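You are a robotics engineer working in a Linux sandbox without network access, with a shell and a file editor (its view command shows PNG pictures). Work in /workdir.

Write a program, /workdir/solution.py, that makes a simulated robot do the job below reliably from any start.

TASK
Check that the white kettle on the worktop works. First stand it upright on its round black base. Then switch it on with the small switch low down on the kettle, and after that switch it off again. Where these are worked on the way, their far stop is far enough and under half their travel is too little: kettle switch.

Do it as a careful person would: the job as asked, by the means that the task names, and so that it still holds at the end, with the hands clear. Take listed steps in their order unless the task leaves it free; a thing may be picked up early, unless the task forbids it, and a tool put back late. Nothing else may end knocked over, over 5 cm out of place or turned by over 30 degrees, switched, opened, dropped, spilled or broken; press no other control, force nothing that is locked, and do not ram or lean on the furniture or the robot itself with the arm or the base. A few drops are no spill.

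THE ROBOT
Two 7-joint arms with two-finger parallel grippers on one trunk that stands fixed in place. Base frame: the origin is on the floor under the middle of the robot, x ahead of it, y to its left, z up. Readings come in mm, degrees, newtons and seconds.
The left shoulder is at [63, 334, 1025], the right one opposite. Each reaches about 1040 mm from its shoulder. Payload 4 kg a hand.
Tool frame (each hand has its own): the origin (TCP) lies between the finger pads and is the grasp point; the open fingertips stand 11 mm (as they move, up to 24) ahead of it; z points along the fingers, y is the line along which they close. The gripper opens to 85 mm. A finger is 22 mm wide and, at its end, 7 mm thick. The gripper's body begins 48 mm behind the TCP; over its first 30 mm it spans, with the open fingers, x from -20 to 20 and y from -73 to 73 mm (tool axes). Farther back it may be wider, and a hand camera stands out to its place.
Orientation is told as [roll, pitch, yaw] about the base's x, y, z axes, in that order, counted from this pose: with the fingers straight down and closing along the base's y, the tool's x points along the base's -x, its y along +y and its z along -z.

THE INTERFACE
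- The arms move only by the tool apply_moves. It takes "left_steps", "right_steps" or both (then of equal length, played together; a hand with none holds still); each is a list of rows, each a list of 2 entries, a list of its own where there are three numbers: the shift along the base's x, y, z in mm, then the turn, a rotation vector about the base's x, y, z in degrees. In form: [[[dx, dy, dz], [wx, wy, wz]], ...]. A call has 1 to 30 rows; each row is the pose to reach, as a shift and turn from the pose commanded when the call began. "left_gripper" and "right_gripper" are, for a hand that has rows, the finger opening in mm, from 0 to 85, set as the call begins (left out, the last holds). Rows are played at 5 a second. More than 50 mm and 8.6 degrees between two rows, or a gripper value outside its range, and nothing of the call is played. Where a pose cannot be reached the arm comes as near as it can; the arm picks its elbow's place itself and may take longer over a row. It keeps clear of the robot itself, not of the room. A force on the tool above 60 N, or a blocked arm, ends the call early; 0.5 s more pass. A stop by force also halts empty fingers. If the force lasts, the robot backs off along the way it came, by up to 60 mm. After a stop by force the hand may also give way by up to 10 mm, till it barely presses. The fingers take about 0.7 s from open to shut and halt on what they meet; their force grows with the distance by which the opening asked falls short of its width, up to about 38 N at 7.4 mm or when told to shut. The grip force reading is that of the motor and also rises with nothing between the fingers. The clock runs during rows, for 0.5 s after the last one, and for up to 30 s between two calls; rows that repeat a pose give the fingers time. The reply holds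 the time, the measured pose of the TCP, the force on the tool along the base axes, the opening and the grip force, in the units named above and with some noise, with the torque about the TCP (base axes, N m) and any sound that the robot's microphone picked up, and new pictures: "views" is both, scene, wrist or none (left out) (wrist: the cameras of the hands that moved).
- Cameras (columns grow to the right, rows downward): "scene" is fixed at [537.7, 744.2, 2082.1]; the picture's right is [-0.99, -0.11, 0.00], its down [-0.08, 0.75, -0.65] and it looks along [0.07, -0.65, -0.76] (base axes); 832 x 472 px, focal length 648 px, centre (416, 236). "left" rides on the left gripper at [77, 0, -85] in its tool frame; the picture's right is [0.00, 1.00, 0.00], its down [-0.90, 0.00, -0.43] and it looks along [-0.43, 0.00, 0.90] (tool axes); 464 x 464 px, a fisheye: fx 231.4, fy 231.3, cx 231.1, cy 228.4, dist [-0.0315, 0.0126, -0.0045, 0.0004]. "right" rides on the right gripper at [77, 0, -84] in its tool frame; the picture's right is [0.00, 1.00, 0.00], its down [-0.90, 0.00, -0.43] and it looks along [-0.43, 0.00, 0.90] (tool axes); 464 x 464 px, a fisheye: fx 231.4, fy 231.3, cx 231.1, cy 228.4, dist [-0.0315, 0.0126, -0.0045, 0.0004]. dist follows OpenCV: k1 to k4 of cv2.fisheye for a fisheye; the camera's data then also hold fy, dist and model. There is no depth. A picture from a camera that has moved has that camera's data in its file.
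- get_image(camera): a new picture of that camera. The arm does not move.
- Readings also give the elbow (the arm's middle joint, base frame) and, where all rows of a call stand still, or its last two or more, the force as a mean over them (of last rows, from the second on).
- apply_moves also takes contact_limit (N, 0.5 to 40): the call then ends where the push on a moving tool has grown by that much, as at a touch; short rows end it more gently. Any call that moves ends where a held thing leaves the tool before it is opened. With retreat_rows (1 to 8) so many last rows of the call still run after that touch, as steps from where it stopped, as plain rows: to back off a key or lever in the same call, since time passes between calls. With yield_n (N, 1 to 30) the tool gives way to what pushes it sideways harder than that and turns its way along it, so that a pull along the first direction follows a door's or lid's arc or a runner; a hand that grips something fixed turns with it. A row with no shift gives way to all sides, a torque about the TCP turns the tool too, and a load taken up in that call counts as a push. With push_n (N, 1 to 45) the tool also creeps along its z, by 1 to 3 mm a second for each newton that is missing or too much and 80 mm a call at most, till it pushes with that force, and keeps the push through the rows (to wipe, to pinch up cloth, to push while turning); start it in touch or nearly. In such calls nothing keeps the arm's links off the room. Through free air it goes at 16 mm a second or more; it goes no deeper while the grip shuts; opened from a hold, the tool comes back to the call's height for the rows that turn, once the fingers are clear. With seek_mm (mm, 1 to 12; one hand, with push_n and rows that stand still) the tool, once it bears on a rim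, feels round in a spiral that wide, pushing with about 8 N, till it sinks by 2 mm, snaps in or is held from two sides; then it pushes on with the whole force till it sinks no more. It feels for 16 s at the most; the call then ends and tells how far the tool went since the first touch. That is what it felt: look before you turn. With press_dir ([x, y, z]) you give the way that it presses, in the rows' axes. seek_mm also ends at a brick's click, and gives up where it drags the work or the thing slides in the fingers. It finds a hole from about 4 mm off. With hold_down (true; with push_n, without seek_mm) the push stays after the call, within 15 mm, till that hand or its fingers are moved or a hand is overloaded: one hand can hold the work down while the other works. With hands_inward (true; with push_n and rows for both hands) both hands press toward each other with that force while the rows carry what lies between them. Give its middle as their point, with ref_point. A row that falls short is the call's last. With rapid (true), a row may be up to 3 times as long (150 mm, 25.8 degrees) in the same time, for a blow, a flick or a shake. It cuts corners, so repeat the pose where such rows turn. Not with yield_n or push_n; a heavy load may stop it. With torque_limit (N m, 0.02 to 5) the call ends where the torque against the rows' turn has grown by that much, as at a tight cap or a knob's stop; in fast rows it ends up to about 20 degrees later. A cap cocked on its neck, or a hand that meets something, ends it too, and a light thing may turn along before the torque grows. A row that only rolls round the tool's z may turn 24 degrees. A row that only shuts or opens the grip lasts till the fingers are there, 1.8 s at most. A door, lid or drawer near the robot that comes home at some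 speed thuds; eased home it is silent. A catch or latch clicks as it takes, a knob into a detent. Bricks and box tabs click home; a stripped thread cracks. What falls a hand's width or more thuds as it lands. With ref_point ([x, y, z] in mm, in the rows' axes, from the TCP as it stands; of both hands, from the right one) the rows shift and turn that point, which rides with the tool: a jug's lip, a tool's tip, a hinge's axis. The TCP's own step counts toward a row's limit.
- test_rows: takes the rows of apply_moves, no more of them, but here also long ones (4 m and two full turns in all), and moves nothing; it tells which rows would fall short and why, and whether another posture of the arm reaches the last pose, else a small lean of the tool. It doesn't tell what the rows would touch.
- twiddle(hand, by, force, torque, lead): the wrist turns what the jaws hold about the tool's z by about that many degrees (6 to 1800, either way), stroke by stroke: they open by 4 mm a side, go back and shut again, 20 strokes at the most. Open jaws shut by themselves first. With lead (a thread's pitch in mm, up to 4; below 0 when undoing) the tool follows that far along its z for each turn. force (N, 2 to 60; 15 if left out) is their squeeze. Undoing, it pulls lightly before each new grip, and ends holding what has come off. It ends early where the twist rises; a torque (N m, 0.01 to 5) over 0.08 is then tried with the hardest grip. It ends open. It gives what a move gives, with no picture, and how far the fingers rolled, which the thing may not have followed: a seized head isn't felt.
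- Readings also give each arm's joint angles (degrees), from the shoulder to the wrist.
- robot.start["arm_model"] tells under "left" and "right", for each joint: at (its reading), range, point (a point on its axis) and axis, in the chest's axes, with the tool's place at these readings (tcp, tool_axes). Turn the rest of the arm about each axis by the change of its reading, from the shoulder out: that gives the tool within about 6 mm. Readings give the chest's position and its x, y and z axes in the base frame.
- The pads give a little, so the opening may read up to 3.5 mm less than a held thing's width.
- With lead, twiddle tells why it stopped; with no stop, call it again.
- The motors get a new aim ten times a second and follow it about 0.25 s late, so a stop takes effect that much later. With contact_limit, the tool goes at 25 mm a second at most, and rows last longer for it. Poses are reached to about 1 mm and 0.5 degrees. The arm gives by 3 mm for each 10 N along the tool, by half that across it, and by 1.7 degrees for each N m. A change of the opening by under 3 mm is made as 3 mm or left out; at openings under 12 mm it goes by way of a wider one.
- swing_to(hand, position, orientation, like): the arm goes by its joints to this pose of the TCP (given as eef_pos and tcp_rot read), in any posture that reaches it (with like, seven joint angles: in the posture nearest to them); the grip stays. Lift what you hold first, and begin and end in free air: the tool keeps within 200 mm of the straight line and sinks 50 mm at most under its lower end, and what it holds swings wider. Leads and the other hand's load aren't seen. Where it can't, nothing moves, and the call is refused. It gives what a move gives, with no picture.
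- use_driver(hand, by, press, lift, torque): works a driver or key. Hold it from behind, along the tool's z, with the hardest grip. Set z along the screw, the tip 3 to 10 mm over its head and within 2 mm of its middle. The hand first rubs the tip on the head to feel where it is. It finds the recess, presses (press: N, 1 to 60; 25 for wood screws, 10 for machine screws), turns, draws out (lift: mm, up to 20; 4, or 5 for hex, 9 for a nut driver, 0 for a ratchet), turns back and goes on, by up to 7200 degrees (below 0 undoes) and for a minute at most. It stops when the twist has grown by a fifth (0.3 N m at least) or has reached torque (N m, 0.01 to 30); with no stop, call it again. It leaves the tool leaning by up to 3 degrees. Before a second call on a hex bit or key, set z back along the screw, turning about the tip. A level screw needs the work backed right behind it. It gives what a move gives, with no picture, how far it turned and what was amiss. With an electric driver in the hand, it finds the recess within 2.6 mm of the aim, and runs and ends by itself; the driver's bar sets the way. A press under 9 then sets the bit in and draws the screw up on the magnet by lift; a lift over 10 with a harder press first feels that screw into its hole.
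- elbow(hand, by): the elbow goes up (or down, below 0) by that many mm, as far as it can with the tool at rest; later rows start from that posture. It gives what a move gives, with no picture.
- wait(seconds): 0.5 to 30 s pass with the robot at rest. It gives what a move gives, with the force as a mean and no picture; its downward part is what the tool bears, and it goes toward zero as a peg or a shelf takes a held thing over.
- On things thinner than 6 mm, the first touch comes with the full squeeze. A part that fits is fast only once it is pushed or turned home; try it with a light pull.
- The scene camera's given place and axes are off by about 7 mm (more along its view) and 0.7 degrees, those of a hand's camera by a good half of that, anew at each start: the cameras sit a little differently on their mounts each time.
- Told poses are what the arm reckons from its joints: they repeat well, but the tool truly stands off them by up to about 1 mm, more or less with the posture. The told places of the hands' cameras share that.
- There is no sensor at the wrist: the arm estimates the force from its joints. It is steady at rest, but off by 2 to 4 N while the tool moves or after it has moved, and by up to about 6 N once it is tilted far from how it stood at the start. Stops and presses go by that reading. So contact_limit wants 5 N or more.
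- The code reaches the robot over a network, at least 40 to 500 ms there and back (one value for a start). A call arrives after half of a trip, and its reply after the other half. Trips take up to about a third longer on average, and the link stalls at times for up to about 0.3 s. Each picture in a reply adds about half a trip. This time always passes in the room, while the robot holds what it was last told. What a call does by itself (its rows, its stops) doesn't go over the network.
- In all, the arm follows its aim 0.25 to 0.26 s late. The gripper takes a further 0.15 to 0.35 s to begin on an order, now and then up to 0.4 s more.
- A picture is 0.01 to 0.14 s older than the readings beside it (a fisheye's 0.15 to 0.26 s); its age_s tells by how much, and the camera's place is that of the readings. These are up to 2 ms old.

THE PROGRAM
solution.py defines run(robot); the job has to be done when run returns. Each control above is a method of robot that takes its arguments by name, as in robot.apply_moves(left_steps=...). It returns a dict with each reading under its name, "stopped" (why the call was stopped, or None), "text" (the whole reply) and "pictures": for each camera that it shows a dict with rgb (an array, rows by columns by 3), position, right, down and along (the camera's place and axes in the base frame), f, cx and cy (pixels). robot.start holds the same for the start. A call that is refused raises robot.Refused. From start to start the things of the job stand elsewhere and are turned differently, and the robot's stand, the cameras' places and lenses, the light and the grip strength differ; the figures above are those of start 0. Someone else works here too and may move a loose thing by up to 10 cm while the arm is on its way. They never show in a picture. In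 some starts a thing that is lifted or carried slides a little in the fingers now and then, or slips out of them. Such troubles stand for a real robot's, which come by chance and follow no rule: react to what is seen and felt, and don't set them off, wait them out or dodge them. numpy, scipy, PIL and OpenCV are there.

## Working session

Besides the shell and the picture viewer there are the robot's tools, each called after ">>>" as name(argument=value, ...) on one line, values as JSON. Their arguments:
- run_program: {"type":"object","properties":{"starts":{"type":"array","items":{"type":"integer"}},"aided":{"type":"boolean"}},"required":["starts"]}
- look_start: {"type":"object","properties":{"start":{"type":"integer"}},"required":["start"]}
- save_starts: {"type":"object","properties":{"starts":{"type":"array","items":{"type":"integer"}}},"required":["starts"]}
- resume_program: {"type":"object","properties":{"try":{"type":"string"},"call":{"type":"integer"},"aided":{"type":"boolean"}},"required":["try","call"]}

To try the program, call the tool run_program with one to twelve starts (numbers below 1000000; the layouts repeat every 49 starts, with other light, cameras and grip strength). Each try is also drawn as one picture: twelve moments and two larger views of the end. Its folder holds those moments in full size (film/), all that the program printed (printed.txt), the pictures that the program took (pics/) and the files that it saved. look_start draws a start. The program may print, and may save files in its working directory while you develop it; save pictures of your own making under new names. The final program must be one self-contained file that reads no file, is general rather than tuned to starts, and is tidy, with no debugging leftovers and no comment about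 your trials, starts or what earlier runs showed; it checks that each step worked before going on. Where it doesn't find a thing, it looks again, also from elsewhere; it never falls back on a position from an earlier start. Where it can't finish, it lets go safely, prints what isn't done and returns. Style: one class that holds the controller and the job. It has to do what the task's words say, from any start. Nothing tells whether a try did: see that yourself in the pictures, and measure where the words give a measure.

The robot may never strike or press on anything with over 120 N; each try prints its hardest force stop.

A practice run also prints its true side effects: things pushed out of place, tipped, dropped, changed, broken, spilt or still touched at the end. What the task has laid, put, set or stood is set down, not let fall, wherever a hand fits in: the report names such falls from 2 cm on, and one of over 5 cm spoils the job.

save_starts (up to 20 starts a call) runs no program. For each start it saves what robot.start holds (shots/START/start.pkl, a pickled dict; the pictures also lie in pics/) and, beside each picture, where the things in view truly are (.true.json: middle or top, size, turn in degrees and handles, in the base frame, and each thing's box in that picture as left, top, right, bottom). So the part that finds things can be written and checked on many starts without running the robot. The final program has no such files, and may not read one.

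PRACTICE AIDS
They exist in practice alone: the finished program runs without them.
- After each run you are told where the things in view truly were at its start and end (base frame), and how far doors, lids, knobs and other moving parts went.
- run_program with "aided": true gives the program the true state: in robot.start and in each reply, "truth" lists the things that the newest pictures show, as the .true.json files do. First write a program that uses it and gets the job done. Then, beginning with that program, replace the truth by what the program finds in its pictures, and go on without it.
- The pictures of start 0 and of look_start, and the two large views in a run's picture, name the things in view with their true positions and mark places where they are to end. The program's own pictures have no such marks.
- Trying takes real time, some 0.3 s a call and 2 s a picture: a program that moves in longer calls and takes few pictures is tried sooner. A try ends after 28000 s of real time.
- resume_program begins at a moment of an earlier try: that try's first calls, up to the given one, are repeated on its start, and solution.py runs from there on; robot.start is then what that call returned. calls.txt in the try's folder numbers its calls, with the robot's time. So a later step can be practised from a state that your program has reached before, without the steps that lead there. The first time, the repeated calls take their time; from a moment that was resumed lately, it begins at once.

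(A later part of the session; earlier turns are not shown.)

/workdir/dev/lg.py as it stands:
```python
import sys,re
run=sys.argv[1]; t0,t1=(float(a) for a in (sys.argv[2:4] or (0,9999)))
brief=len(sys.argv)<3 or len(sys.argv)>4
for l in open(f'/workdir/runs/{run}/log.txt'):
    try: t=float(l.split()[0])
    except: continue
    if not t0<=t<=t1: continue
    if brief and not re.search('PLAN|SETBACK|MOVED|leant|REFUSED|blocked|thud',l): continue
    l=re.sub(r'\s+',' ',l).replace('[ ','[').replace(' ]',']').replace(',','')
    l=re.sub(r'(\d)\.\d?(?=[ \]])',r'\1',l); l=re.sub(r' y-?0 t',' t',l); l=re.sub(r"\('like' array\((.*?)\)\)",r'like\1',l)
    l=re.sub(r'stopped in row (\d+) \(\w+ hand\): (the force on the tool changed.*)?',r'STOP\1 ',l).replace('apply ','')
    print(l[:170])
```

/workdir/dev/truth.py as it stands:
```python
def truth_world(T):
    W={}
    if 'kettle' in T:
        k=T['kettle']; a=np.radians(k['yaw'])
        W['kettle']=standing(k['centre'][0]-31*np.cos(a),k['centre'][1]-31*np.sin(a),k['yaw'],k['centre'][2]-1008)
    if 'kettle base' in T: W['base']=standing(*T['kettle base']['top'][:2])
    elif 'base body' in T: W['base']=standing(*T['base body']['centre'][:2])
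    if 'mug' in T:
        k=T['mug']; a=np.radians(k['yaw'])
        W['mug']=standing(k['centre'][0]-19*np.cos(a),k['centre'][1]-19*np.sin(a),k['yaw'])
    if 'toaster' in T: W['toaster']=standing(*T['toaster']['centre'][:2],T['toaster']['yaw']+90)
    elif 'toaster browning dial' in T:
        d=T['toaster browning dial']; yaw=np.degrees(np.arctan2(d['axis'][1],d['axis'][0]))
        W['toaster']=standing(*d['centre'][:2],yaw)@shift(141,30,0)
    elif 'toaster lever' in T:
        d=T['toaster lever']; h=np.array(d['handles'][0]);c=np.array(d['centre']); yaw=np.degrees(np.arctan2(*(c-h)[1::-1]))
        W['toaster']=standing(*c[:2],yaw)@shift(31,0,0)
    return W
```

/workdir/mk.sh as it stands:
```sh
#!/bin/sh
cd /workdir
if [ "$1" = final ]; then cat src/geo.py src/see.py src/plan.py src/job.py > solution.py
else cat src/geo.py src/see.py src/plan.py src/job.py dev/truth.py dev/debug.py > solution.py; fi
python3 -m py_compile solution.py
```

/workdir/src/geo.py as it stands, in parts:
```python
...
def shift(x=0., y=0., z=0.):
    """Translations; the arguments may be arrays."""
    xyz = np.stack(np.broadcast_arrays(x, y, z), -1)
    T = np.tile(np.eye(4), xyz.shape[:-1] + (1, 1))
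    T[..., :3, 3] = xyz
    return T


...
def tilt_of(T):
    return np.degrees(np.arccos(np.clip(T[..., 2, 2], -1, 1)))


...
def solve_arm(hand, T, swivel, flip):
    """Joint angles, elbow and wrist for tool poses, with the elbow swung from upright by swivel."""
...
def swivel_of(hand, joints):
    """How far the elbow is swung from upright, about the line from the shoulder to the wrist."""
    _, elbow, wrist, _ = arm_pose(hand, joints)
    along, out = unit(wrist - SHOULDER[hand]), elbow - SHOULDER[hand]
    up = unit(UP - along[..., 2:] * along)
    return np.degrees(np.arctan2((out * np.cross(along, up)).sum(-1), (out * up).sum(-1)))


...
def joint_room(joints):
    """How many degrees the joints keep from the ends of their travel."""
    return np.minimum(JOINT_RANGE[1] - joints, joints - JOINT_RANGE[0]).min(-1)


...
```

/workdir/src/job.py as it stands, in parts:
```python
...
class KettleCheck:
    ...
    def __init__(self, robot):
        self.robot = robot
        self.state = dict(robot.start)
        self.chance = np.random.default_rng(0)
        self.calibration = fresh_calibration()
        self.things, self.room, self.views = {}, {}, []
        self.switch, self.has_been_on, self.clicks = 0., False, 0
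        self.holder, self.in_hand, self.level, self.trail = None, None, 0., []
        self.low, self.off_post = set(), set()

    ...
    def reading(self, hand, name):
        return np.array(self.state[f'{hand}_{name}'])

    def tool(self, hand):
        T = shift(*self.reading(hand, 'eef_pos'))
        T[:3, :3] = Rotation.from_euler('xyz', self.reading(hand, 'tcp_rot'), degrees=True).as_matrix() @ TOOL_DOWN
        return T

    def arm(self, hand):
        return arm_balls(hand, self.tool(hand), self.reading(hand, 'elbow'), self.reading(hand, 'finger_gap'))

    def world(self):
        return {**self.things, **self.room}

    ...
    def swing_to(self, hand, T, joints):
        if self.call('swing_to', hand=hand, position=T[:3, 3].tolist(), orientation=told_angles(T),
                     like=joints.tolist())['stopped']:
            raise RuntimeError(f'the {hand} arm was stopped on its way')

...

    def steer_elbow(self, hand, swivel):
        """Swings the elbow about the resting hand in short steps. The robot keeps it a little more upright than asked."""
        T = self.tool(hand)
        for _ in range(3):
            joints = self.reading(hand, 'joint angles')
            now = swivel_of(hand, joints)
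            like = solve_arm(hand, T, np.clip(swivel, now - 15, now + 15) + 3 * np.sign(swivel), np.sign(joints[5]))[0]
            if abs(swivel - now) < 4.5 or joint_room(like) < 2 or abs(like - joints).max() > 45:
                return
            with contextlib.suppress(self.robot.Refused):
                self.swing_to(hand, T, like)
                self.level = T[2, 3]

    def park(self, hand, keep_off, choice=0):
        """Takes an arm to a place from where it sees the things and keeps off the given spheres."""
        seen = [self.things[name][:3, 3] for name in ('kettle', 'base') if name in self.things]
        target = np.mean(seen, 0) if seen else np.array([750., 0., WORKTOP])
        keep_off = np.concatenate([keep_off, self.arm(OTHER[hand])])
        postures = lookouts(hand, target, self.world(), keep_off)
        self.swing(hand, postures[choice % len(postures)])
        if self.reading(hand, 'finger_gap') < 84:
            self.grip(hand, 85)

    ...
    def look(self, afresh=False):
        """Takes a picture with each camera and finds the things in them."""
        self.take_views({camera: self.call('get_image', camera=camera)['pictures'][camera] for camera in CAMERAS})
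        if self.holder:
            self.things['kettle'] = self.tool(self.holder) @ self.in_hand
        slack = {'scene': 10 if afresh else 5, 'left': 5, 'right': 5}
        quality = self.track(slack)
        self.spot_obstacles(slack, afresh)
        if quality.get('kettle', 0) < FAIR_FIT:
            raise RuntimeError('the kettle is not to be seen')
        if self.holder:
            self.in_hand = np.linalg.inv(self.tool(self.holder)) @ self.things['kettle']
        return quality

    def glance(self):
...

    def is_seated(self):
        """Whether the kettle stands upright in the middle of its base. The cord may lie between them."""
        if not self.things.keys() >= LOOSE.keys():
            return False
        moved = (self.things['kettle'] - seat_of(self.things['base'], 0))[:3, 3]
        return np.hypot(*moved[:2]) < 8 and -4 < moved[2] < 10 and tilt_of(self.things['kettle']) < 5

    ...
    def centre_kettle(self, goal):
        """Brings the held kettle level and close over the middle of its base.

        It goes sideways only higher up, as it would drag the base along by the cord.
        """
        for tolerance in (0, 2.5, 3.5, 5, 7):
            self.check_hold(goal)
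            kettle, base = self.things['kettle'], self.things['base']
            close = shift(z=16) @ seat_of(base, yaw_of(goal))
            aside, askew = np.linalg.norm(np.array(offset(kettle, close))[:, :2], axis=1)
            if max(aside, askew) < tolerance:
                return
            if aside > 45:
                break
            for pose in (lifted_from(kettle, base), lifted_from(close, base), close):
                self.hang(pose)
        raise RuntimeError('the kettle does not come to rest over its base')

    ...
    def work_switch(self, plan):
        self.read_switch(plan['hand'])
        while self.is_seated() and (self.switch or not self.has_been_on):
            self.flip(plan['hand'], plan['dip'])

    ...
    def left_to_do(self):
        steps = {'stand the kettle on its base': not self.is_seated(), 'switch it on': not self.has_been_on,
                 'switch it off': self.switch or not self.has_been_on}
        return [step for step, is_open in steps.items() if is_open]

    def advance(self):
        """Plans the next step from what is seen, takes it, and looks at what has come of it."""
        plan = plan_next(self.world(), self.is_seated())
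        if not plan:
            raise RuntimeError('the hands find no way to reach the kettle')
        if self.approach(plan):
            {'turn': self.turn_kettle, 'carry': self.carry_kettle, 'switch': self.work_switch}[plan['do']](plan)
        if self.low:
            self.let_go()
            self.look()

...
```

```bash
cd /workdir && python3 dev/lg.py 031_start34 128 185 | cut -c1-175; echo; python3 dev/lg.py 031_start15 140 260 | grep -v "swing\|spot" | cut -c1-130
```

```text
 130 swing r 0 [802 -68 1135] F [-4 0 -14] g 22 q [62 64 82 99 17 -51 -76] s-67 t50 like[61 71 88 98 16 -53 -85] 
 131 swing r 0 [802 -68 1135] F [-3 0 -14] g 22 q [62 64 82 99 17 -51 -76] s-67 t50 like[61 71 88 98 16 -53 -85] 
 132 swing r 0 [802 -68 1135] F [-3 0 -14] g 22 q [62 64 82 99 17 -51 -76] s-67 t49 like[61 71 88 98 16 -53 -85] 
 133 r 2 [797 -78 1135] F [-2 0 -14] g 22 q [68 65 84 99 12 -36 -75] s-69 t63 
 134 swing r 0 [797 -78 1135] F [-2 0 -14] g 22 q [68 68 87 99 15 -37 -82] s-73 t63 like[67 75 93 97 17 -39 -92] 
 135 swing r 0 [797 -79 1135] F [-2 0 -14] g 22 q [68 68 87 99 15 -37 -82] s-73 t63 like[67 75 93 97 17 -39 -92] 
 136 swing r 0 [797 -78 1135] F [-2 1 -14] g 22 q [68 68 87 99 15 -37 -82] s-73 t63 like[67 75 93 97 17 -39 -92] 
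 138 r 3 [822 -54 1135] F [-2 -0 -14] g 22 q [67 69 86 92 15 -32 -82] s-74 t48 
 139 swing r 0 [822 -54 1134] F [-1 -0 -14] g 22 q [66 69 86 92 15 -32 -82] s-74 t48 like[65 76 92 90 18 -33 -94] 
 140 swing r 0 [822 -54 1134] F [-2 -0 -14] g 22 q [66 69 86 92 15 -32 -82] s-74 t48 like[65 76 92 90 18 -33 -94] 
 141 swing r 0 [822 -54 1134] F [-2 -0 -14] g 22 q [66 69 86 92 15 -32 -82] s-74 t48 like[65 76 92 90 18 -33 -94] 
 142 r 2 [846 -55 1134] F [-1 -0 -13] g 22 q [63 69 84 87 15 -30 -83] s-73 t36 
 142 LOOK13 k q0.87 [932 -43 974] y-172 t0 err[1 -0 0 -0] ; b q0.85 [1004 -44 911] t0 err[0 -0 1 0] tt1 0.1s 
 144 swing r 0 [846 -55 1133] F [-1 0 -14] g 22 q [63 69 84 87 15 -30 -83] s-73 t36 like[62 76 91 85 19 -32 -95] 
 145 swing r 0 [846 -55 1133] F [-0 0 -14] g 22 q [63 69 84 87 15 -30 -83] s-73 t36 like[62 76 91 85 19 -32 -95] 
 146 swing r 0 [846 -55 1132] F [-1 -0 -14] g 22 q [63 69 84 87 15 -30 -82] s-73 t36 like[62 76 91 85 19 -32 -95] 
 148 r 2 [870 -55 1133] F [-3 -0 -14] g 22 q [60 70 83 82 16 -28 -83] s-73 t25 
 149 swing r 0 [870 -56 1131] F [-3 -0 -14] g 22 q [60 70 83 82 15 -28 -83] s-73 t24 like[59 76 90 80 19 -30 -96] 
 151 swing r 0 [869 -55 1134] F [-3 -0 -13] g 22 q [60 70 83 82 16 -28 -83] s-73 t25 like[59 76 90 80 19 -30 -96] 
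 152 swing r 0 [870 -55 1134] F [-3 -0 -12] g 22 q [60 70 83 82 16 -28 -83] s-73 t25 like[59 76 90 80 19 -30 -96] 
 153 r 2 [894 -56 1134] F [-2 0 -13] g 22 q [57 70 82 76 17 -26 -84] s-72 t12 
 154 swing r 0 [894 -56 1134] F [-2 0 -13] g 22 q [57 70 82 76 17 -26 -84] s-72 t12 like[56 77 90 75 21 -28 -98] 
 155 swing r 0 [894 -55 1134] F [-2 0 -13] g 22 q [57 70 82 76 18 -25 -85] s-72 t12 like[56 77 90 75 21 -28 -98] 
 156 swing r 0 [894 -55 1134] F [-2 0 -13] g 22 q [57 70 82 76 18 -26 -85] s-72 t12 like[56 77 90 75 21 -28 -98] 
 158 r 2 [919 -56 1124] F [-3 -0 -12] g 22 q [53 72 81 71 17 -24 -85] s-73 t-1 
 159 swing r 0 [921 -53 1091] F [-1 -0 -12] g 22 q [53 74 81 71 17 -24 -85] s-74 t-4 like[52 78 89 69 21 -26 -99] 
 160 swing r 0 [920 -53 1092] F [-3 0 -10] g 22 q [53 74 81 71 17 -24 -85] s-74 t-3 like[52 78 89 69 21 -26 -99] 
 162 swing r 0 [920 -53 1092] F [-2 0 -12] g 22 q [53 74 81 71 18 -24 -86] s-74 t-3 like[52 78 89 69 21 -26 -99] 
 162 LOOK14 k q0.88 [1001 -46 930] y-172 t3 err[-2 -3 -0 0] ; b q0.82 [1004 -44 911] t0 err[0 -0 1 0] tt3 0.1s 
 164 r 1 [915 -56 1088] F [-3 -1 -11] g 22 q [54 76 81 73 11 -26 -82] s-75 t-0 STOP1 the arm was blocked; the commanded pose is now the measured one 
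 164 SETBACK RuntimeError: the kettle did not get where it was sent 
 165 swing r 0 [915 -56 1088] F [-3 -0 -12] g 22 q [54 75 81 73 12 -26 -83] s-75 t-0 like[53 81 88 72 14 -27 -93] 
 166 swing r 0 [916 -56 1088] F [-3 -0 -12] g 22 q [54 75 81 73 13 -26 -83] s-75 t-0 like[53 81 88 72 14 -27 -93] 
 167 swing r 0 [915 -56 1088] F [-3 -1 -12] g 22 q [54 75 81 73 13 -26 -83] s-75 t-0 like[53 81 88 72 14 -27 -93] 
 169 r 3 [920 -51 1089] F [-3 -1 -10] g 22 q [53 74 78 71 10 -23 -77] s-72 t-4 STOP3 the arm was blocked; the commanded pose is now the measured one 
 171 r 14 [920 -52 1085] F [-4 -2 -7] g 22 q [54 76 80 72 7 -24 -77] s-74 STOP5 
 173 r 3 [919 -52 1085] F [-3 -0 -1] g 49 q [54 75 79 72 8 -24 -77] s-74 
 176 r 4 [876 -56 1081] F [-2 -0 -1] g 50 q [59 73 79 82 8 -28 -75] s-71 
 176 LOOK15 k q0.92 [1005 -41 926] y-173 t0 err[0 -1 0 -0] ; b q0.56 [1004 -44 911] t0 err[0 -0 1 0] tt0 1.3s 

 141 l 2 [779 147 1134] F [0 -1 -14] g 23 q [30 38 0 97 -52 -57 34] s0 t23 
 143 l 2 [800 159 1135] F [-1 -1 -14] g 23 q [28 39 1 95 -50 -54 33] s1 t18 
 145 l 2 [820 171 1134] F [1 -1 -15] g 23 q [26 40 2 92 -49 -52 33] s1 t11 
 145 LOOK13 k q0.85 [905 187 975] y-169 t0 err[1 -0 0 0] ; b q0.88 [906 189 911] t0 err[1 0 1 0] tt1 0.1s 
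 148 l 1 [819 172 1134] F [0 0 -15] g 23 q [27 40 2 92 -49 -52 33] s1 t12 
 149 l 1 [820 172 1134] F [0 -0 -14] g 23 q [26 40 2 92 -48 -52 33] s1 t11 
 151 l 3 [821 173 1100] F [1 -1 -13] g 23 q [26 43 1 93 -46 -55 28] s1 t9 
 151 LOOK14 k q0.86 [906 187 941] y-169 t0 err[2 -1 0 -0] ; b q0.62 [906 189 911] t0 err[1 0 1 0] tt0 1.2s 
 157 l 18 [819 172 1090] F [-1 -1 -7] g 23 q [27 45 2 94 -45 -57 27] s1 STOP8 
 159 l 3 [818 171 1094] F [-2 -0 -0] g 50 q [27 44 2 94 -45 -58 27] s1 
 163 l 4 [776 164 1084] F [0 -0 -0] g 50 q [29 42 1 101 -47 -62 25] s1 
 163 LOOK15 k q0.89 [905 187 933] y-169 t4 err[7 4 4 -0] ; b q0.58 [906 189 911] t0 err[1 0 1 0] tt5 1.3s 
 175 l 7 [776 164 1290] F [0 -1 -1] g 50 q [31 25 3 86 -68 -43 58] s2 
 175 LOOK16 k q0.92 [906 187 932] y-169 t4 err[8 4 3 -0] ; b q0.60 [906 189 911] t0 err[1 0 1 0] tt5 1.2s 
 175 PLAN left switch dip 46 [-16 23 0 65 -56 56 91] [] 
 185 LOOK17 k q0.92 [905 187 933] y-169 t5 err[8 4 4 -0] ; b q0.81 [905 188 911] t0 err[0 -0 1 0] tt5 0.1s 
 200 l 12 [800 302 992] F [-0 -0 -1] g 50 q [-12 46 1 65 -49 52 89] s1 
 200 LOOK18 k q0.90 [905 187 932] y-169 t5 err[8 4 3 -0] ; b q0.50 [905 188 911] t0 err[0 -0 1 0] tt5 1.2s 
 200 SWITCH glow 0.00 [0.61 0.51 0.45] true 0 
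 216 l 11 [752 303 1290] F [0 -0 -0] g 50 q [-17 23 -3 64 -54 56 90] s-1 
 216 LOOK19 k q0.93 [905 187 933] y-169 t5 err[8 4 4 -0] ; b q0.74 [905 189 911] t0 err[0 0 1 0] tt5 0.1s 
 216 PLAN left switch dip 46 [-16 23 -0 65 -56 56 91] [] 
 216 LOOK20 k q0.92 [905 187 933] y-169 t5 err[8 4 4 -0] ; b q0.70 [905 189 911] t0 err[0 0 1 0] tt5 0.1s 
 234 l 12 [800 301 992] F [1 -0 -0] g 50 q [-12 45 0 65 -49 52 89] s0 
 234 LOOK21 k q0.89 [905 187 932] y-169 t5 err[8 4 3 -0] ; b q0.50 [905 189 911] t0 err[0 0 1 0] tt5 1.2s 
 234 SWITCH glow 0.00 [0.57 0.44 0.37] true 0 
 251 l 11 [751 304 1290] F [1 -0 -1] g 50 q [-17 23 -2 65 -55 54 91] s-1 
 251 LOOK22 k q0.93 [905 187 933] y-169 t4 err[8 4 4 -0] ; b q0.85 [905 189 911] t0 err[0 0 1 0] tt5 0.1s 
 251 PLAN left switch dip 46 [-16 23 0 65 -56 56 91] [] 
 251 LOOK23 k q0.93 [905 187 933] y-169 t5 err[8 4 4 -0] ; b q0.84 [905 189 911] t0 err[0 0 1 0] tt5 0.1s 
```

```bash
cd /workdir && cat > dev/ed.py <<'E'
def sub(fn,pairs):
    s=open(fn).read()
    for a,b in pairs:
        assert s.count(a)==1,(fn,a,s.count(a)); s=s.replace(a,b)
    open(fn,'w').write(s)
def cut(fn,a,b,new):
    s=open(fn).read(); i=s.index(a); k=s.index(b,i); open(fn,'w').write(s[:i]+new+s[k:])
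J,P,S,G=('/workdir/src/%s.py'%n for n in ('job','plan','see','geo'))
E
python3 - <<'E'
exec(open('/workdir/dev/ed.py').read())
cut(J,'    def steer_elbow(','    def park(','''    def steer_elbow(self, hand, swivel):
        """Swings the elbow about the resting hand in short steps. The robot keeps it a little more upright than asked."""
        T, asked = self.tool(hand), self.swivel(hand) + 4 * np.sign(swivel)
        for _ in range(3):
            joints, missing = self.reading(hand, 'joint angles'), swivel - self.swivel(hand)
            asked += np.clip(missing, -15, 15)
            like = solve_arm(hand, T, asked, np.sign(joints[5]))[0]
            if abs(missing) < 5 or joint_room(like) < 2 or abs(like - joints).max() > 45:
                return
            with contextlib.suppress(self.robot.Refused):
                self.swing_to(hand, T, like)
                self.level = T[2, 3]

''')
sub(J,[('''    def arm(self, hand):''','''    def swivel(self, hand):
        return swivel_of(hand, self.reading(hand, 'joint angles'))

    def arm(self, hand):'''),
("self.switch, self.has_been_on, self.clicks = 0., False, 0","self.seated, self.switch, self.has_been_on, self.clicks = False, 0., False, 0"),
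('''            self.in_hand = np.linalg.inv(self.tool(self.holder)) @ self.things['kettle']
        return quality''','''            self.in_hand = np.linalg.inv(self.tool(self.holder)) @ self.things['kettle']
        self.seated = self.is_seated(2 if self.seated else 0)
        return quality'''),
("def is_seated(self):","def is_seated(self, slack):"),
("np.hypot(*moved[:2]) < 8 and -4 < moved[2] < 10 and tilt_of(self.things['kettle']) < 5","np.hypot(*moved[:2]) < 8 + slack and abs(moved[2] - 3) < 8 + slack and tilt_of(self.things['kettle']) < 6 + slack"),
("while self.is_seated() and","while self.seated and"),
("not self.is_seated(), 'switch","not self.seated, 'switch"),
("self.world(), self.is_seated())","self.world(), self.seated)"),
("            if max(aside, askew) < tolerance:\n","            if self.seated or max(aside, askew) < tolerance:\n"),
("close = shift(z=16) @","close = shift(z=18) @"),
('''"""Brings the held kettle level and close over the middle of its base.
''','''"""Brings the held kettle level and close over the middle of its base, unless the arm has let it sink there.
'''),
])
E
./mk.sh
```

```text
(no output)
```

>>> run_program(starts=[4,10,17,23,24,26,31,36,40,45,46,48], aided=true)

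```text
start 4: the program ran to its end; ended at 151 s after 92 calls; force stops 0; side effects: none; picture: runs/032_start4/film.png
truly, at the start (base frame, mm): kettle middle [747.0, -20.0, 1008.0], turned 171.0 degrees; kettle base top [877.0, 229.0, 927.0], turned 140.0 degrees; kettle switch middle [738.0, 79.0, 932.0], turned to -0.0 degrees (shut 0.0, open 14.0); mug middle [593.0, 254.0, 957.0], turned 162.0 degrees; kettle lid middle [775.0, -25.0, 1109.0], turned to -0.0 degrees (shut 0.0, open 82.0); toaster browning dial middle [702.0, -263.0, 948.0], turned to 100.0 degrees (shut 0.0, open 250.0)
truly, at the end (base frame, mm): kettle middle [848.0, 223.0, 1024.0], turned -169.0 degrees; kettle switch middle [806.0, 313.0, 948.0], turned to 0.0 degrees (shut 0.0, open 14.0); kettle lid middle [875.0, 228.0, 1125.0], turned to -0.0 degrees (shut 0.0, open 82.0); mug middle [593.0, 254.0, 957.0], turned 162.0 degrees; toaster browning dial middle [702.0, -263.0, 948.0], turned to 100.0 degrees (shut 0.0, open 250.0); kettle base middle [877.0, 229.0, 921.0], turned -130.0 degrees; toaster lever middle [810.0, -230.0, 1036.0], slid to -0.0 (shut 0.0, open 76.0)
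truly, parts that move: kettle switch turns from 0 (shut) to 14 (open) degrees: -0 at the start, -0 to 14 on the way, 0 at the end; kettle lid turns from 0 (shut) to 82 (open) degrees: -0 at the start, -0 to -0 on the way, -0 at the end; toaster browning dial turns from 0 (shut) to 250 (open) degrees: 100 at the start, 100 to 100 on the way, 100 at the end; toaster lever slides from 0 (shut) to 76 (open) mm: -0 at the start, -0 to -0 on the way, -0 at the end; top pantry unit drawer slides from 0 (shut) to 475 (open) mm: 0 at the start, 0 to 0 on the way, 0 at the end; toaster cancel button slides from 0 (shut) to 2 (open) mm: -0 at the start, -0 to -0 on the way, -0 at the end; tap lever turns from 0 (shut) to 40 (open) degrees: -0 at the start, -0 to -0 on the way, -0 at the end
The kettle stands on its base and has been switched on and off.

start 10: the program ran to its end; ended at 194 s after 104 calls; force stops 0; side effects: none; picture: runs/032_start10/film.png
truly, at the start (base frame, mm): kettle middle [577.0, 28.0, 1008.0], turned 138.0 degrees; kettle base top [890.0, 54.0, 927.0], turned 178.0 degrees; kettle switch middle [623.0, 116.0, 932.0], turned to -0.0 degrees (shut 0.0, open 14.0); kettle lid middle [597.0, 9.0, 1109.0], turned to -0.0 degrees (shut 0.0, open 82.0); mug middle [556.0, 276.0, 957.0], turned 164.0 degrees; toaster browning dial middle [681.0, -237.0, 948.0], turned to 100.0 degrees (shut 0.0, open 250.0)
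truly, at the end (base frame, mm): kettle middle [857.0, 56.0, 1024.0], turned 178.0 degrees; kettle switch middle [836.0, 154.0, 948.0], turned to 0.0 degrees (shut 0.0, open 14.0); kettle lid middle [885.0, 55.0, 1125.0], turned to -0.0 degrees (shut 0.0, open 82.0); kettle base plug middle [1048.0, 58.0, 1080.0], turned -86.0 degrees; mug middle [556.0, 276.0, 957.0], turned 164.0 degrees; toaster browning dial middle [681.0, -237.0, 948.0], turned to 100.0 degrees (shut 0.0, open 250.0); toaster lever middle [788.0, -200.0, 1036.0], slid to -0.0 (shut 0.0, open 76.0); kettle base middle [890.0, 54.0, 921.0], turned -92.0 degrees
truly, parts that move: kettle switch turns from 0 (shut) to 14 (open) degrees: -0 at the start, -0 to 14 on the way, 0 at the end; kettle lid turns from 0 (shut) to 82 (open) degrees: -0 at the start, -0 to -0 on the way, -0 at the end; toaster browning dial turns from 0 (shut) to 250 (open) degrees: 100 at the start, 100 to 100 on the way, 100 at the end; toaster lever slides from 0 (shut) to 76 (open) mm: -0 at the start, -0 to -0 on the way, -0 at the end; toaster cancel button slides from 0 (shut) to 2 (open) mm: -0 at the start, -0 to -0 on the way, -0 at the end
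The kettle stands on its base and has been switched on and off.

start 17: the program ran to its end; ended at 237 s after 123 calls; force stops 0; side effects: none; picture: runs/032_start17/film.png
truly, at the start (base frame, mm): kettle middle [723.0, -78.0, 1008.0], turned 88.0 degrees; kettle base top [978.0, -95.0, 927.0], turned -22.0 degrees; kettle switch middle [820.0, -56.0, 932.0], turned to -0.0 degrees (shut 0.0, open 14.0); kettle lid middle [722.0, -106.0, 1109.0], turned to -0.0 degrees (shut 0.0, open 82.0); mug middle [638.0, 112.0, 957.0], turned 156.0 degrees; toaster browning dial middle [689.0, -414.0, 948.0], turned to 100.0 degrees (shut 0.0, open 250.0)
truly, at the end (base frame, mm): kettle middle [946.0, -101.0, 1024.0], turned -168.0 degrees; kettle switch middle [902.0, -12.0, 948.0], turned to 0.0 degrees (shut 0.0, open 14.0); kettle lid middle [973.0, -96.0, 1125.0], turned to -0.0 degrees (shut 0.0, open 82.0); kettle base plug middle [1094.0, -174.0, 1080.0], turned -94.0 degrees; mug middle [638.0, 112.0, 957.0], turned 156.0 degrees; kettle base cord middle [1035.0, -70.0, 953.0]; kettle base middle [978.0, -95.0, 921.0], turned 68.0 degrees; toaster browning dial middle [689.0, -414.0, 948.0], turned to 100.0 degrees (shut 0.0, open 250.0); toaster lever middle [801.0, -392.0, 1036.0], slid to -0.0 (shut 0.0, open 76.0)
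truly, parts that move: kettle switch turns from 0 (shut) to 14 (open) degrees: -0 at the start, -0 to 14 on the way, 0 at the end; kettle lid turns from 0 (shut) to 82 (open) degrees: -0 at the start, -0 to -0 on the way, -0 at the end; toaster browning dial turns from 0 (shut) to 250 (open) degrees: 100 at the start, 100 to 100 on the way, 100 at the end; toaster lever slides from 0 (shut) to 76 (open) mm: -0 at the start, -0 to -0 on the way, -0 at the end; toaster cancel button slides from 0 (shut) to 2 (open) mm: -0 at the start, -0 to -0 on the way, -0 at the end; top pantry unit drawer slides from 0 (shut) to 475 (open) mm: 0 at the start, 0 to 0 on the way, 0 at the end; second pantry unit drawer slides from 0 (shut) to 475 (open) mm: 0 at the start, 0 to 0 on the way, 0 at the end
The kettle stands on its base and has been switched on and off.

start 23: the program ran to its end; ended at 304 s after 177 calls; force stops 0; side effects: none; picture: runs/032_start23/film.png
truly, at the start (base frame, mm): kettle middle [607.0, -85.0, 1008.0], turned 109.0 degrees; kettle base top [990.0, -76.0, 927.0], turned -2.0 degrees; kettle switch middle [691.0, -30.0, 932.0], turned to -0.0 degrees (shut 0.0, open 14.0); kettle lid middle [616.0, -111.0, 1109.0], turned to -0.0 degrees (shut 0.0, open 82.0); mug middle [680.0, 140.0, 957.0], turned 153.0 degrees
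truly, at the end (base frame, mm): kettle middle [967.0, -100.0, 1024.0], turned -136.0 degrees; kettle switch middle [883.0, -47.0, 948.0], turned to 0.0 degrees (shut 0.0, open 14.0); kettle lid middle [988.0, -81.0, 1125.0], turned to -0.0 degrees (shut 0.0, open 82.0); mug middle [680.0, 140.0, 957.0], turned 153.0 degrees; kettle base plug middle [1123.0, -166.0, 1080.0], turned -97.0 degrees; kettle base cord middle [988.0, -148.0, 952.0]; kettle base middle [990.0, -76.0, 921.0], turned 88.0 degrees; toaster browning dial middle [708.0, -387.0, 948.0], turned to 100.0 degrees (shut 0.0, open 250.0); toaster lever middle [820.0, -371.0, 1036.0], slid to -0.0 (shut 0.0, open 76.0)
truly, parts that move: kettle switch turns from 0 (shut) to 14 (open) degrees: -0 at the start, -0 to 14 on the way, 0 at the end; kettle lid turns from 0 (shut) to 82 (open) degrees: -0 at the start, -0 to -0 on the way, -0 at the end; toaster browning dial turns from 0 (shut) to 250 (open) degrees: 100 at the start, 100 to 100 on the way, 100 at the end; toaster lever slides from 0 (shut) to 76 (open) mm: -0 at the start, -0 to -0 on the way, -0 at the end; top pantry unit drawer slides from 0 (shut) to 475 (open) mm: 0 at the start, 0 to 0 on the way, 0 at the end; toaster cancel button slides from 0 (shut) to 2 (open) mm: -0 at the start, -0 to -0 on the way, -0 at the end
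Setback: the kettle did not get where it was sent
The kettle stands on its base and has been switched on and off.

start 24: the program ran to its end; ended at 146 s after 97 calls; force stops 0; side effects: none; picture: runs/032_start24/film.png
truly, at the start (base frame, mm): kettle middle [720.0, -63.0, 1008.0], turned 171.0 degrees; kettle base top [887.0, 201.0, 927.0], turned 39.0 degrees; kettle switch middle [712.0, 36.0, 932.0], turned to -0.0 degrees (shut 0.0, open 14.0); kettle lid middle [748.0, -68.0, 1109.0], turned to -0.0 degrees (shut 0.0, open 82.0); mug middle [616.0, 211.0, 957.0], turned 163.0 degrees
truly, at the end (base frame, mm): kettle middle [857.0, 196.0, 1024.0], turned -169.0 degrees; kettle switch middle [815.0, 286.0, 948.0], turned to 0.0 degrees (shut 0.0, open 14.0); kettle lid middle [885.0, 201.0, 1125.0], turned to -0.0 degrees (shut 0.0, open 82.0); mug middle [616.0, 211.0, 957.0], turned 163.0 degrees; kettle base middle [887.0, 201.0, 921.0], turned 129.0 degrees; toaster browning dial middle [737.0, -303.0, 948.0], turned to 100.0 degrees (shut 0.0, open 250.0)
truly, parts that move: kettle switch turns from 0 (shut) to 14 (open) degrees: -0 at the start, -0 to 14 on the way, 0 at the end; kettle lid turns from 0 (shut) to 82 (open) degrees: -0 at the start, -0 to -0 on the way, -0 at the end; toaster browning dial turns from 0 (shut) to 250 (open) degrees: 100 at the start, 100 to 100 on the way, 100 at the end; toaster lever slides from 0 (shut) to 76 (open) mm: -0 at the start, -0 to -0 on the way, -0 at the end; top pantry unit drawer slides from 0 (shut) to 475 (open) mm: 0 at the start, 0 to 0 on the way, 0 at the end; toaster cancel button slides from 0 (shut) to 2 (open) mm: -0 at the start, -0 to -0 on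 the way, -0 at the end; second pantry unit drawer slides from 0 (shut) to 475 (open) mm: 0 at the start, 0 to 0 on the way, 0 at the end; tap lever turns from 0 (shut) to 40 (open) degrees: -0 at the start, -0 to -0 on the way, -0 at the end
The kettle stands on its base and has been switched on and off.

start 26: the program ran to its end; ended at 213 s after 118 calls; force stops 0; side effects: none; picture: runs/032_start26/film.png
truly, at the start (base frame, mm): kettle middle [711.0, -15.0, 1008.0], turned -101.0 degrees; kettle base top [837.0, 249.0, 927.0], turned 77.0 degrees; kettle switch middle [612.0, -21.0, 932.0], turned to -0.0 degrees (shut 0.0, open 14.0); mug middle [630.0, 202.0, 957.0], turned 158.0 degrees; kettle lid middle [717.0, 12.0, 1109.0], turned to -0.0 degrees (shut 0.0, open 82.0)
truly, at the end (base frame, mm): kettle middle [810.0, 235.0, 1024.0], turned -151.0 degrees; kettle switch middle [742.0, 307.0, 948.0], turned to 0.0 degrees (shut 0.0, open 14.0); kettle lid middle [834.0, 248.0, 1125.0], turned to -0.0 degrees (shut 0.0, open 82.0); mug middle [630.0, 202.0, 957.0], turned 158.0 degrees; kettle base middle [837.0, 249.0, 921.0], turned 167.0 degrees; toaster browning dial middle [702.0, -321.0, 948.0], turned to 100.0 degrees (shut 0.0, open 250.0); toaster lever middle [812.0, -295.0, 1036.0], slid to -0.0 (shut 0.0, open 76.0)
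truly, parts that move: kettle switch turns from 0 (shut) to 14 (open) degrees: -0 at the start, -0 to 14 on the way, 0 at the end; kettle lid turns from 0 (shut) to 82 (open) degrees: -0 at the start, -0 to -0 on the way, -0 at the end; toaster browning dial turns from 0 (shut) to 250 (open) degrees: 100 at the start, 100 to 100 on the way, 100 at the end; toaster lever slides from 0 (shut) to 76 (open) mm: -0 at the start, -0 to -0 on the way, -0 at the end; toaster cancel button slides from 0 (shut) to 2 (open) mm: -0 at the start, -0 to -0 on the way, -0 at the end; top pantry unit drawer slides from 0 (shut) to 475 (open) mm: 0 at the start, 0 to 0 on the way, 0 at the end; second pantry unit drawer slides from 0 (shut) to 475 (open) mm: 0 at the start, 0 to 0 on the way, 0 at the end; tap spout turns from 0 (shut) to 60 (open) degrees: 0 at the start, 0 to 0 on the way, 0 at the end
The kettle stands on its base and has been switched on and off.

start 31: the program ran to its end; ended at 295 s after 151 calls; force stops 0; side effects: none; picture: runs/032_start31/film.png
truly, at the start (base frame, mm): kettle middle [557.0, 47.0, 1008.0], turned 29.0 degrees; kettle base top [895.0, 372.0, 927.0], turned 107.0 degrees; kettle switch middle [625.0, -26.0, 932.0], turned to -0.0 degrees (shut 0.0, open 14.0); kettle lid middle [532.0, 34.0, 1109.0], turned to -0.0 degrees (shut 0.0, open 82.0); mug middle [571.0, 245.0, 957.0], turned 161.0 degrees; toaster browning dial middle [676.0, -273.0, 948.0], turned to 100.0 degrees (shut 0.0, open 250.0)
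truly, at the end (base frame, mm): kettle middle [865.0, 367.0, 1024.0], turned -172.0 degrees; kettle switch middle [828.0, 459.0, 948.0], turned to 0.0 degrees (shut 0.0, open 14.0); kettle lid middle [893.0, 370.0, 1125.0], turned to -0.0 degrees (shut 0.0, open 82.0); tap spout middle [899.0, 741.0, 1182.0], turned to 0.0 degrees (shut 0.0, open 60.0); toaster browning dial middle [676.0, -273.0, 948.0], turned to 100.0 degrees (shut 0.0, open 250.0); toaster lever middle [785.0, -240.0, 1036.0], slid to -0.0 (shut 0.0, open 76.0); kettle base middle [895.0, 372.0, 921.0], turned -163.0 degrees; tap lever middle [979.0, 684.0, 982.0], turned to -0.0 degrees (shut 0.0, open 40.0)
truly, parts that move: kettle switch turns from 0 (shut) to 14 (open) degrees: -0 at the start, -0 to 14 on the way, 0 at the end; kettle lid turns from 0 (shut) to 82 (open) degrees: -0 at the start, -0 to -0 on the way, -0 at the end; toaster browning dial turns from 0 (shut) to 250 (open) degrees: 100 at the start, 100 to 100 on the way, 100 at the end; toaster lever slides from 0 (shut) to 76 (open) mm: -0 at the start, -0 to -0 on the way, -0 at the end; toaster cancel button slides from 0 (shut) to 2 (open) mm: -0 at the start, -0 to -0 on the way, -0 at the end; tap lever turns from 0 (shut) to 40 (open) degrees: -0 at the start, -0 to -0 on the way, -0 at the end; tap spout turns from 0 (shut) to 60 (open) degrees: 0 at the start, 0 to 0 on the way, 0 at the end
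The kettle stands on its base and has been switched on and off.

start 36: the program ran to its end; ended at 169 s after 100 calls; force stops 0; side effects: none; picture: runs/032_start36/film.png
truly, at the start (base frame, mm): kettle middle [643.0, -110.0, 1008.0], turned 157.0 degrees; kettle base top [941.0, -114.0, 927.0], turned 123.0 degrees; kettle switch middle [659.0, -12.0, 932.0], turned to -0.0 degrees (shut 0.0, open 14.0); kettle lid middle [669.0, -122.0, 1109.0], turned to -0.0 degrees (shut 0.0, open 82.0); mug middle [665.0, 148.0, 957.0], turned 158.0 degrees; toaster browning dial middle [739.0, -375.0, 948.0], turned to 100.0 degrees (shut 0.0, open 250.0)
truly, at the end (base frame, mm): kettle middle [913.0, -124.0, 1024.0], turned -163.0 degrees; kettle switch middle [863.0, -38.0, 948.0], turned to 0.0 degrees (shut 0.0, open 14.0); kettle lid middle [940.0, -116.0, 1125.0], turned to -0.0 degrees (shut 0.0, open 82.0); mug middle [665.0, 148.0, 957.0], turned 158.0 degrees; kettle base plug middle [1133.0, -117.0, 1080.0], turned -92.0 degrees; kettle base middle [941.0, -114.0, 921.0], turned -147.0 degrees; toaster lever middle [850.0, -348.0, 1036.0], slid to -0.0 (shut 0.0, open 76.0); toaster browning dial middle [739.0, -375.0, 948.0], turned to 100.0 degrees (shut 0.0, open 250.0)
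truly, parts that move: kettle switch turns from 0 (shut) to 14 (open) degrees: -0 at the start, -0 to 14 on the way, 0 at the end; kettle lid turns from 0 (shut) to 82 (open) degrees: -0 at the start, -0 to -0 on the way, -0 at the end; toaster browning dial turns from 0 (shut) to 250 (open) degrees: 100 at the start, 100 to 100 on the way, 100 at the end; top pantry unit drawer slides from 0 (shut) to 475 (open) mm: 0 at the start, 0 to 0 on the way, 0 at the end; toaster lever slides from 0 (shut) to 76 (open) mm: -0 at the start, -0 to -0 on the way, -0 at the end; toaster cancel button slides from 0 (shut) to 2 (open) mm: -0 at the start, -0 to -0 on the way, -0 at the end; second pantry unit drawer slides from 0 (shut) to 475 (open) mm: 0 at the start, 0 to 0 on the way, 0 at the end
The kettle stands on its base and has been switched on and off.

start 40: the program ran to its end; ended at 277 s after 162 calls; force stops 0; side effects: none; picture: runs/032_start40/film.png
truly, at the start (base frame, mm): kettle middle [547.0, -178.0, 1008.0], turned -11.0 degrees; kettle base top [827.0, -19.0, 927.0], turned 138.0 degrees; kettle switch middle [553.0, -277.0, 932.0], turned to -0.0 degrees (shut 0.0, open 14.0); kettle lid middle [520.0, -172.0, 1109.0], turned to -0.0 degrees (shut 0.0, open 82.0); mug middle [600.0, 152.0, 957.0], turned 157.0 degrees; toaster browning dial middle [666.0, -372.0, 948.0], turned to 100.0 degrees (shut 0.0, open 250.0); toaster lever middle [777.0, -347.0, 1036.0], slid to -0.0 (shut 0.0, open 76.0); toaster middle [808.0, -349.0, 1005.0], turned -93.0 degrees; kettle base middle [827.0, -19.0, 921.0], turned -132.0 degrees
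truly, at the end (base frame, mm): kettle middle [796.0, -16.0, 1024.0], turned 175.0 degrees; kettle switch middle [781.0, 83.0, 948.0], turned to 0.0 degrees (shut 0.0, open 14.0); kettle lid middle [824.0, -19.0, 1125.0], turned to -0.0 degrees (shut 0.0, open 82.0); mug middle [600.0, 152.0, 957.0], turned 157.0 degrees; toaster lever middle [777.0, -347.0, 1036.0], slid to -0.0 (shut 0.0, open 76.0); toaster browning dial middle [666.0, -372.0, 948.0], turned to 100.0 degrees (shut 0.0, open 250.0); kettle base middle [827.0, -19.0, 921.0], turned -132.0 degrees
truly, parts that move: kettle switch turns from 0 (shut) to 14 (open) degrees: -0 at the start, -0 to 14 on the way, 0 at the end; kettle lid turns from 0 (shut) to 82 (open) degrees: -0 at the start, -0 to -0 on the way, -0 at the end; toaster browning dial turns from 0 (shut) to 250 (open) degrees: 100 at the start, 100 to 100 on the way, 100 at the end; toaster lever slides from 0 (shut) to 76 (open) mm: -0 at the start, -0 to -0 on the way, -0 at the end; top pantry unit drawer slides from 0 (shut) to 475 (open) mm: 0 at the start, 0 to 0 on the way, 0 at the end; toaster cancel button slides from 0 (shut) to 2 (open) mm: -0 at the start, -0 to -0 on the way, -0 at the end
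Setback: the kettle has slid in the fingers
The kettle stands on its base and has been switched on and off.

start 45: the program ran to its end; ended at 184 s after 92 calls; force stops 0; side effects: none; picture: runs/032_start45/film.png
truly, at the start (base frame, mm): kettle middle [568.0, -77.0, 1008.0], turned 168.0 degrees; kettle base top [834.0, -26.0, 927.0], turned -89.0 degrees; kettle switch middle [564.0, 22.0, 932.0], turned to -0.0 degrees (shut 0.0, open 14.0); kettle lid middle [595.0, -83.0, 1109.0], turned to -0.0 degrees (shut 0.0, open 82.0); mug middle [600.0, 90.0, 957.0], turned 153.0 degrees; toaster cancel button middle [639.0, -379.0, 948.0], slid to -0.0 (shut 0.0, open 2.0)
truly, at the end (base frame, mm): kettle middle [804.0, -18.0, 1024.0], turned 169.0 degrees; kettle switch middle [800.0, 81.0, 948.0], turned to 0.0 degrees (shut 0.0, open 14.0); kettle lid middle [832.0, -24.0, 1125.0], turned to -0.0 degrees (shut 0.0, open 82.0); mug middle [600.0, 90.0, 957.0], turned 153.0 degrees; toaster lever middle [740.0, -421.0, 1036.0], slid to -0.0 (shut 0.0, open 76.0); toaster browning dial middle [628.0, -438.0, 948.0], turned to 100.0 degrees (shut 0.0, open 250.0); kettle base middle [834.0, -26.0, 921.0], turned 1.0 degrees; toaster middle [771.0, -425.0, 1005.0], turned -97.0 degrees; kettle base cord middle [959.0, -71.0, 960.0]
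truly, parts that move: kettle switch turns from 0 (shut) to 14 (open) degrees: -0 at the start, -0 to 14 on the way, 0 at the end; kettle lid turns from 0 (shut) to 82 (open) degrees: -0 at the start, -0 to -0 on the way, -0 at the end; toaster cancel button slides from 0 (shut) to 2 (open) mm: -0 at the start, -0 to -0 on the way, -0 at the end; toaster lever slides from 0 (shut) to 76 (open) mm: -0 at the start, -0 to -0 on the way, -0 at the end; toaster browning dial turns from 0 (shut) to 250 (open) degrees: 100 at the start, 100 to 100 on the way, 100 at the end; top pantry unit drawer slides from 0 (shut) to 475 (open) mm: 0 at the start, 0 to 0 on the way, 0 at the end; tap lever turns from 0 (shut) to 40 (open) degrees: -0 at the start, -0 to -0 on the way, -0 at the end
The kettle stands on its base and has been switched on and off.

start 46: the program ran to its end; ended at 250 s after 159 calls; force stops 0; side effects: none; picture: runs/032_start46/film.png
truly, at the start (base frame, mm): kettle middle [592.0, -119.0, 1008.0], turned 5.0 degrees; kettle base top [864.0, 23.0, 927.0], turned -122.0 degrees; kettle switch middle [625.0, -213.0, 932.0], turned to -0.0 degrees (shut 0.0, open 14.0); kettle lid middle [564.0, -121.0, 1109.0], turned to -0.0 degrees (shut 0.0, open 82.0); mug middle [615.0, 101.0, 957.0], turned 162.0 degrees; toaster browning dial middle [722.0, -416.0, 948.0], turned to 100.0 degrees (shut 0.0, open 250.0)
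truly, at the end (base frame, mm): kettle middle [858.0, -12.0, 1024.0], turned -100.0 degrees; kettle switch middle [758.0, -18.0, 948.0], turned to 0.0 degrees (shut 0.0, open 14.0); kettle lid middle [863.0, 16.0, 1125.0], turned to -0.0 degrees (shut 0.0, open 82.0); mug middle [615.0, 101.0, 957.0], turned 162.0 degrees; kettle base middle [864.0, 23.0, 921.0], turned -31.0 degrees; toaster browning dial middle [722.0, -416.0, 948.0], turned to 100.0 degrees (shut 0.0, open 250.0)
truly, parts that move: kettle switch turns from 0 (shut) to 14 (open) degrees: -0 at the start, -0 to 14 on the way, 0 at the end; kettle lid turns from 0 (shut) to 82 (open) degrees: -0 at the start, -0 to -0 on the way, -0 at the end; toaster browning dial turns from 0 (shut) to 250 (open) degrees: 100 at the start, 100 to 100 on the way, 100 at the end; toaster lever slides from 0 (shut) to 76 (open) mm: -0 at the start, -0 to -0 on the way, -0 at the end; top pantry unit drawer slides from 0 (shut) to 475 (open) mm: 0 at the start, 0 to 0 on the way, 0 at the end; toaster cancel button slides from 0 (shut) to 2 (open) mm: -0 at the start, -0 to -0 on the way, -0 at the end
The kettle stands on its base and has been switched on and off.

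start 48: the program ran to its end; ended at 277 s after 161 calls; force stops 0; side effects: none; picture: runs/032_start48/film.png
truly, at the start (base frame, mm): kettle middle [650.0, -105.0, 1008.0], turned 152.0 degrees; kettle base top [982.0, 140.0, 927.0], turned 122.0 degrees; kettle switch middle [674.0, -9.0, 932.0], turned to -0.0 degrees (shut 0.0, open 14.0); mug middle [612.0, 125.0, 957.0], turned 154.0 degrees; toaster browning dial middle [650.0, -402.0, 948.0], turned to 100.0 degrees (shut 0.0, open 250.0); kettle lid middle [675.0, -119.0, 1109.0], turned to -0.0 degrees (shut 0.0, open 82.0)
truly, at the end (base frame, mm): kettle middle [955.0, 129.0, 1024.0], turned -158.0 degrees; kettle switch middle [897.0, 210.0, 948.0], turned to 0.0 degrees (shut 0.0, open 14.0); kettle lid middle [982.0, 139.0, 1125.0], turned to -0.0 degrees (shut 0.0, open 82.0); tap spout middle [1000.0, 576.0, 1182.0], turned to 0.0 degrees (shut 0.0, open 60.0); toaster lever middle [762.0, -383.0, 1036.0], slid to -0.0 (shut 0.0, open 76.0); toaster browning dial middle [650.0, -402.0, 948.0], turned to 100.0 degrees (shut 0.0, open 250.0); mug middle [612.0, 125.0, 957.0], turned 154.0 degrees; kettle base middle [982.0, 140.0, 921.0], turned -148.0 degrees; toaster middle [793.0, -386.0, 1005.0], turned -96.0 degrees
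truly, parts that move: kettle switch turns from 0 (shut) to 14 (open) degrees: -0 at the start, -0 to 14 on the way, 0 at the end; toaster browning dial turns from 0 (shut) to 250 (open) degrees: 100 at the start, 100 to 100 on the way, 100 at the end; kettle lid turns from 0 (shut) to 82 (open) degrees: -0 at the start, -0 to -0 on the way, -0 at the end; toaster lever slides from 0 (shut) to 76 (open) mm: -0 at the start, -0 to -0 on the way, -0 at the end; toaster cancel button slides from 0 (shut) to 2 (open) mm: -0 at the start, -0 to -0 on the way, -0 at the end; tap lever turns from 0 (shut) to 40 (open) degrees: -0 at the start, -0 to -0 on the way, -0 at the end; tap spout turns from 0 (shut) to 60 (open) degrees: 0 at the start, 0 to 0 on the way, 0 at the end
Setback: the kettle did not go on
The kettle stands on its base and has been switched on and off.
```

```bash
cd /workdir && python3 dev/sum.py 032
```

```text
4(4) 14 l carry | 86 l switch  off2 z1 t0.4 DONE
10(10) 12 r carry | 118 l switch ref1 off2 z0 t0.1 DONE
17(17) 13 r turn 130 | 66 r carry | 164 l switch  off1 z0 t0.1 DONE
23(23) 12 r turn 120 | 58 r carry | 84 !the kettle did not get where it was sent | 112 r carry | 199 r turn 20 | 237 l switch  off2 z1 t0.2 DONE
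24(24) 12 l carry | 86 l switch  off2 z0 t0.1 DONE
26(26) 12 r turn -50 | 59 l carry | 148 l switch ref1 off2 z0 t0.2 DONE
31(31) 12 r turn 70 | 64 l carry | 219 l switch ref3 off1 z0 t0.1 DONE
36(36) 12 r carry | 98 l switch  off3 z1 t0.4 DONE
40(40) 15 r turn 160 | 64 l carry | 105 !the kettle has slid in the fingers | 136 r carry | 211 l switch  off1 z0 t0.2 DONE
45(45) 11 l carry | 107 l switch  off2 z-1 t0.2 DONE
46(46) 10 r turn -108 | 52 r carry | 146 r turn 30 | 182 l switch  off3 z1 t0.4 DONE
48(48) 17 l carry | 107 l turn 50 | 152 l switch | 192 !the kettle did not go on | 216 l switch ref1 off3 z2 t0.3 DONE
```

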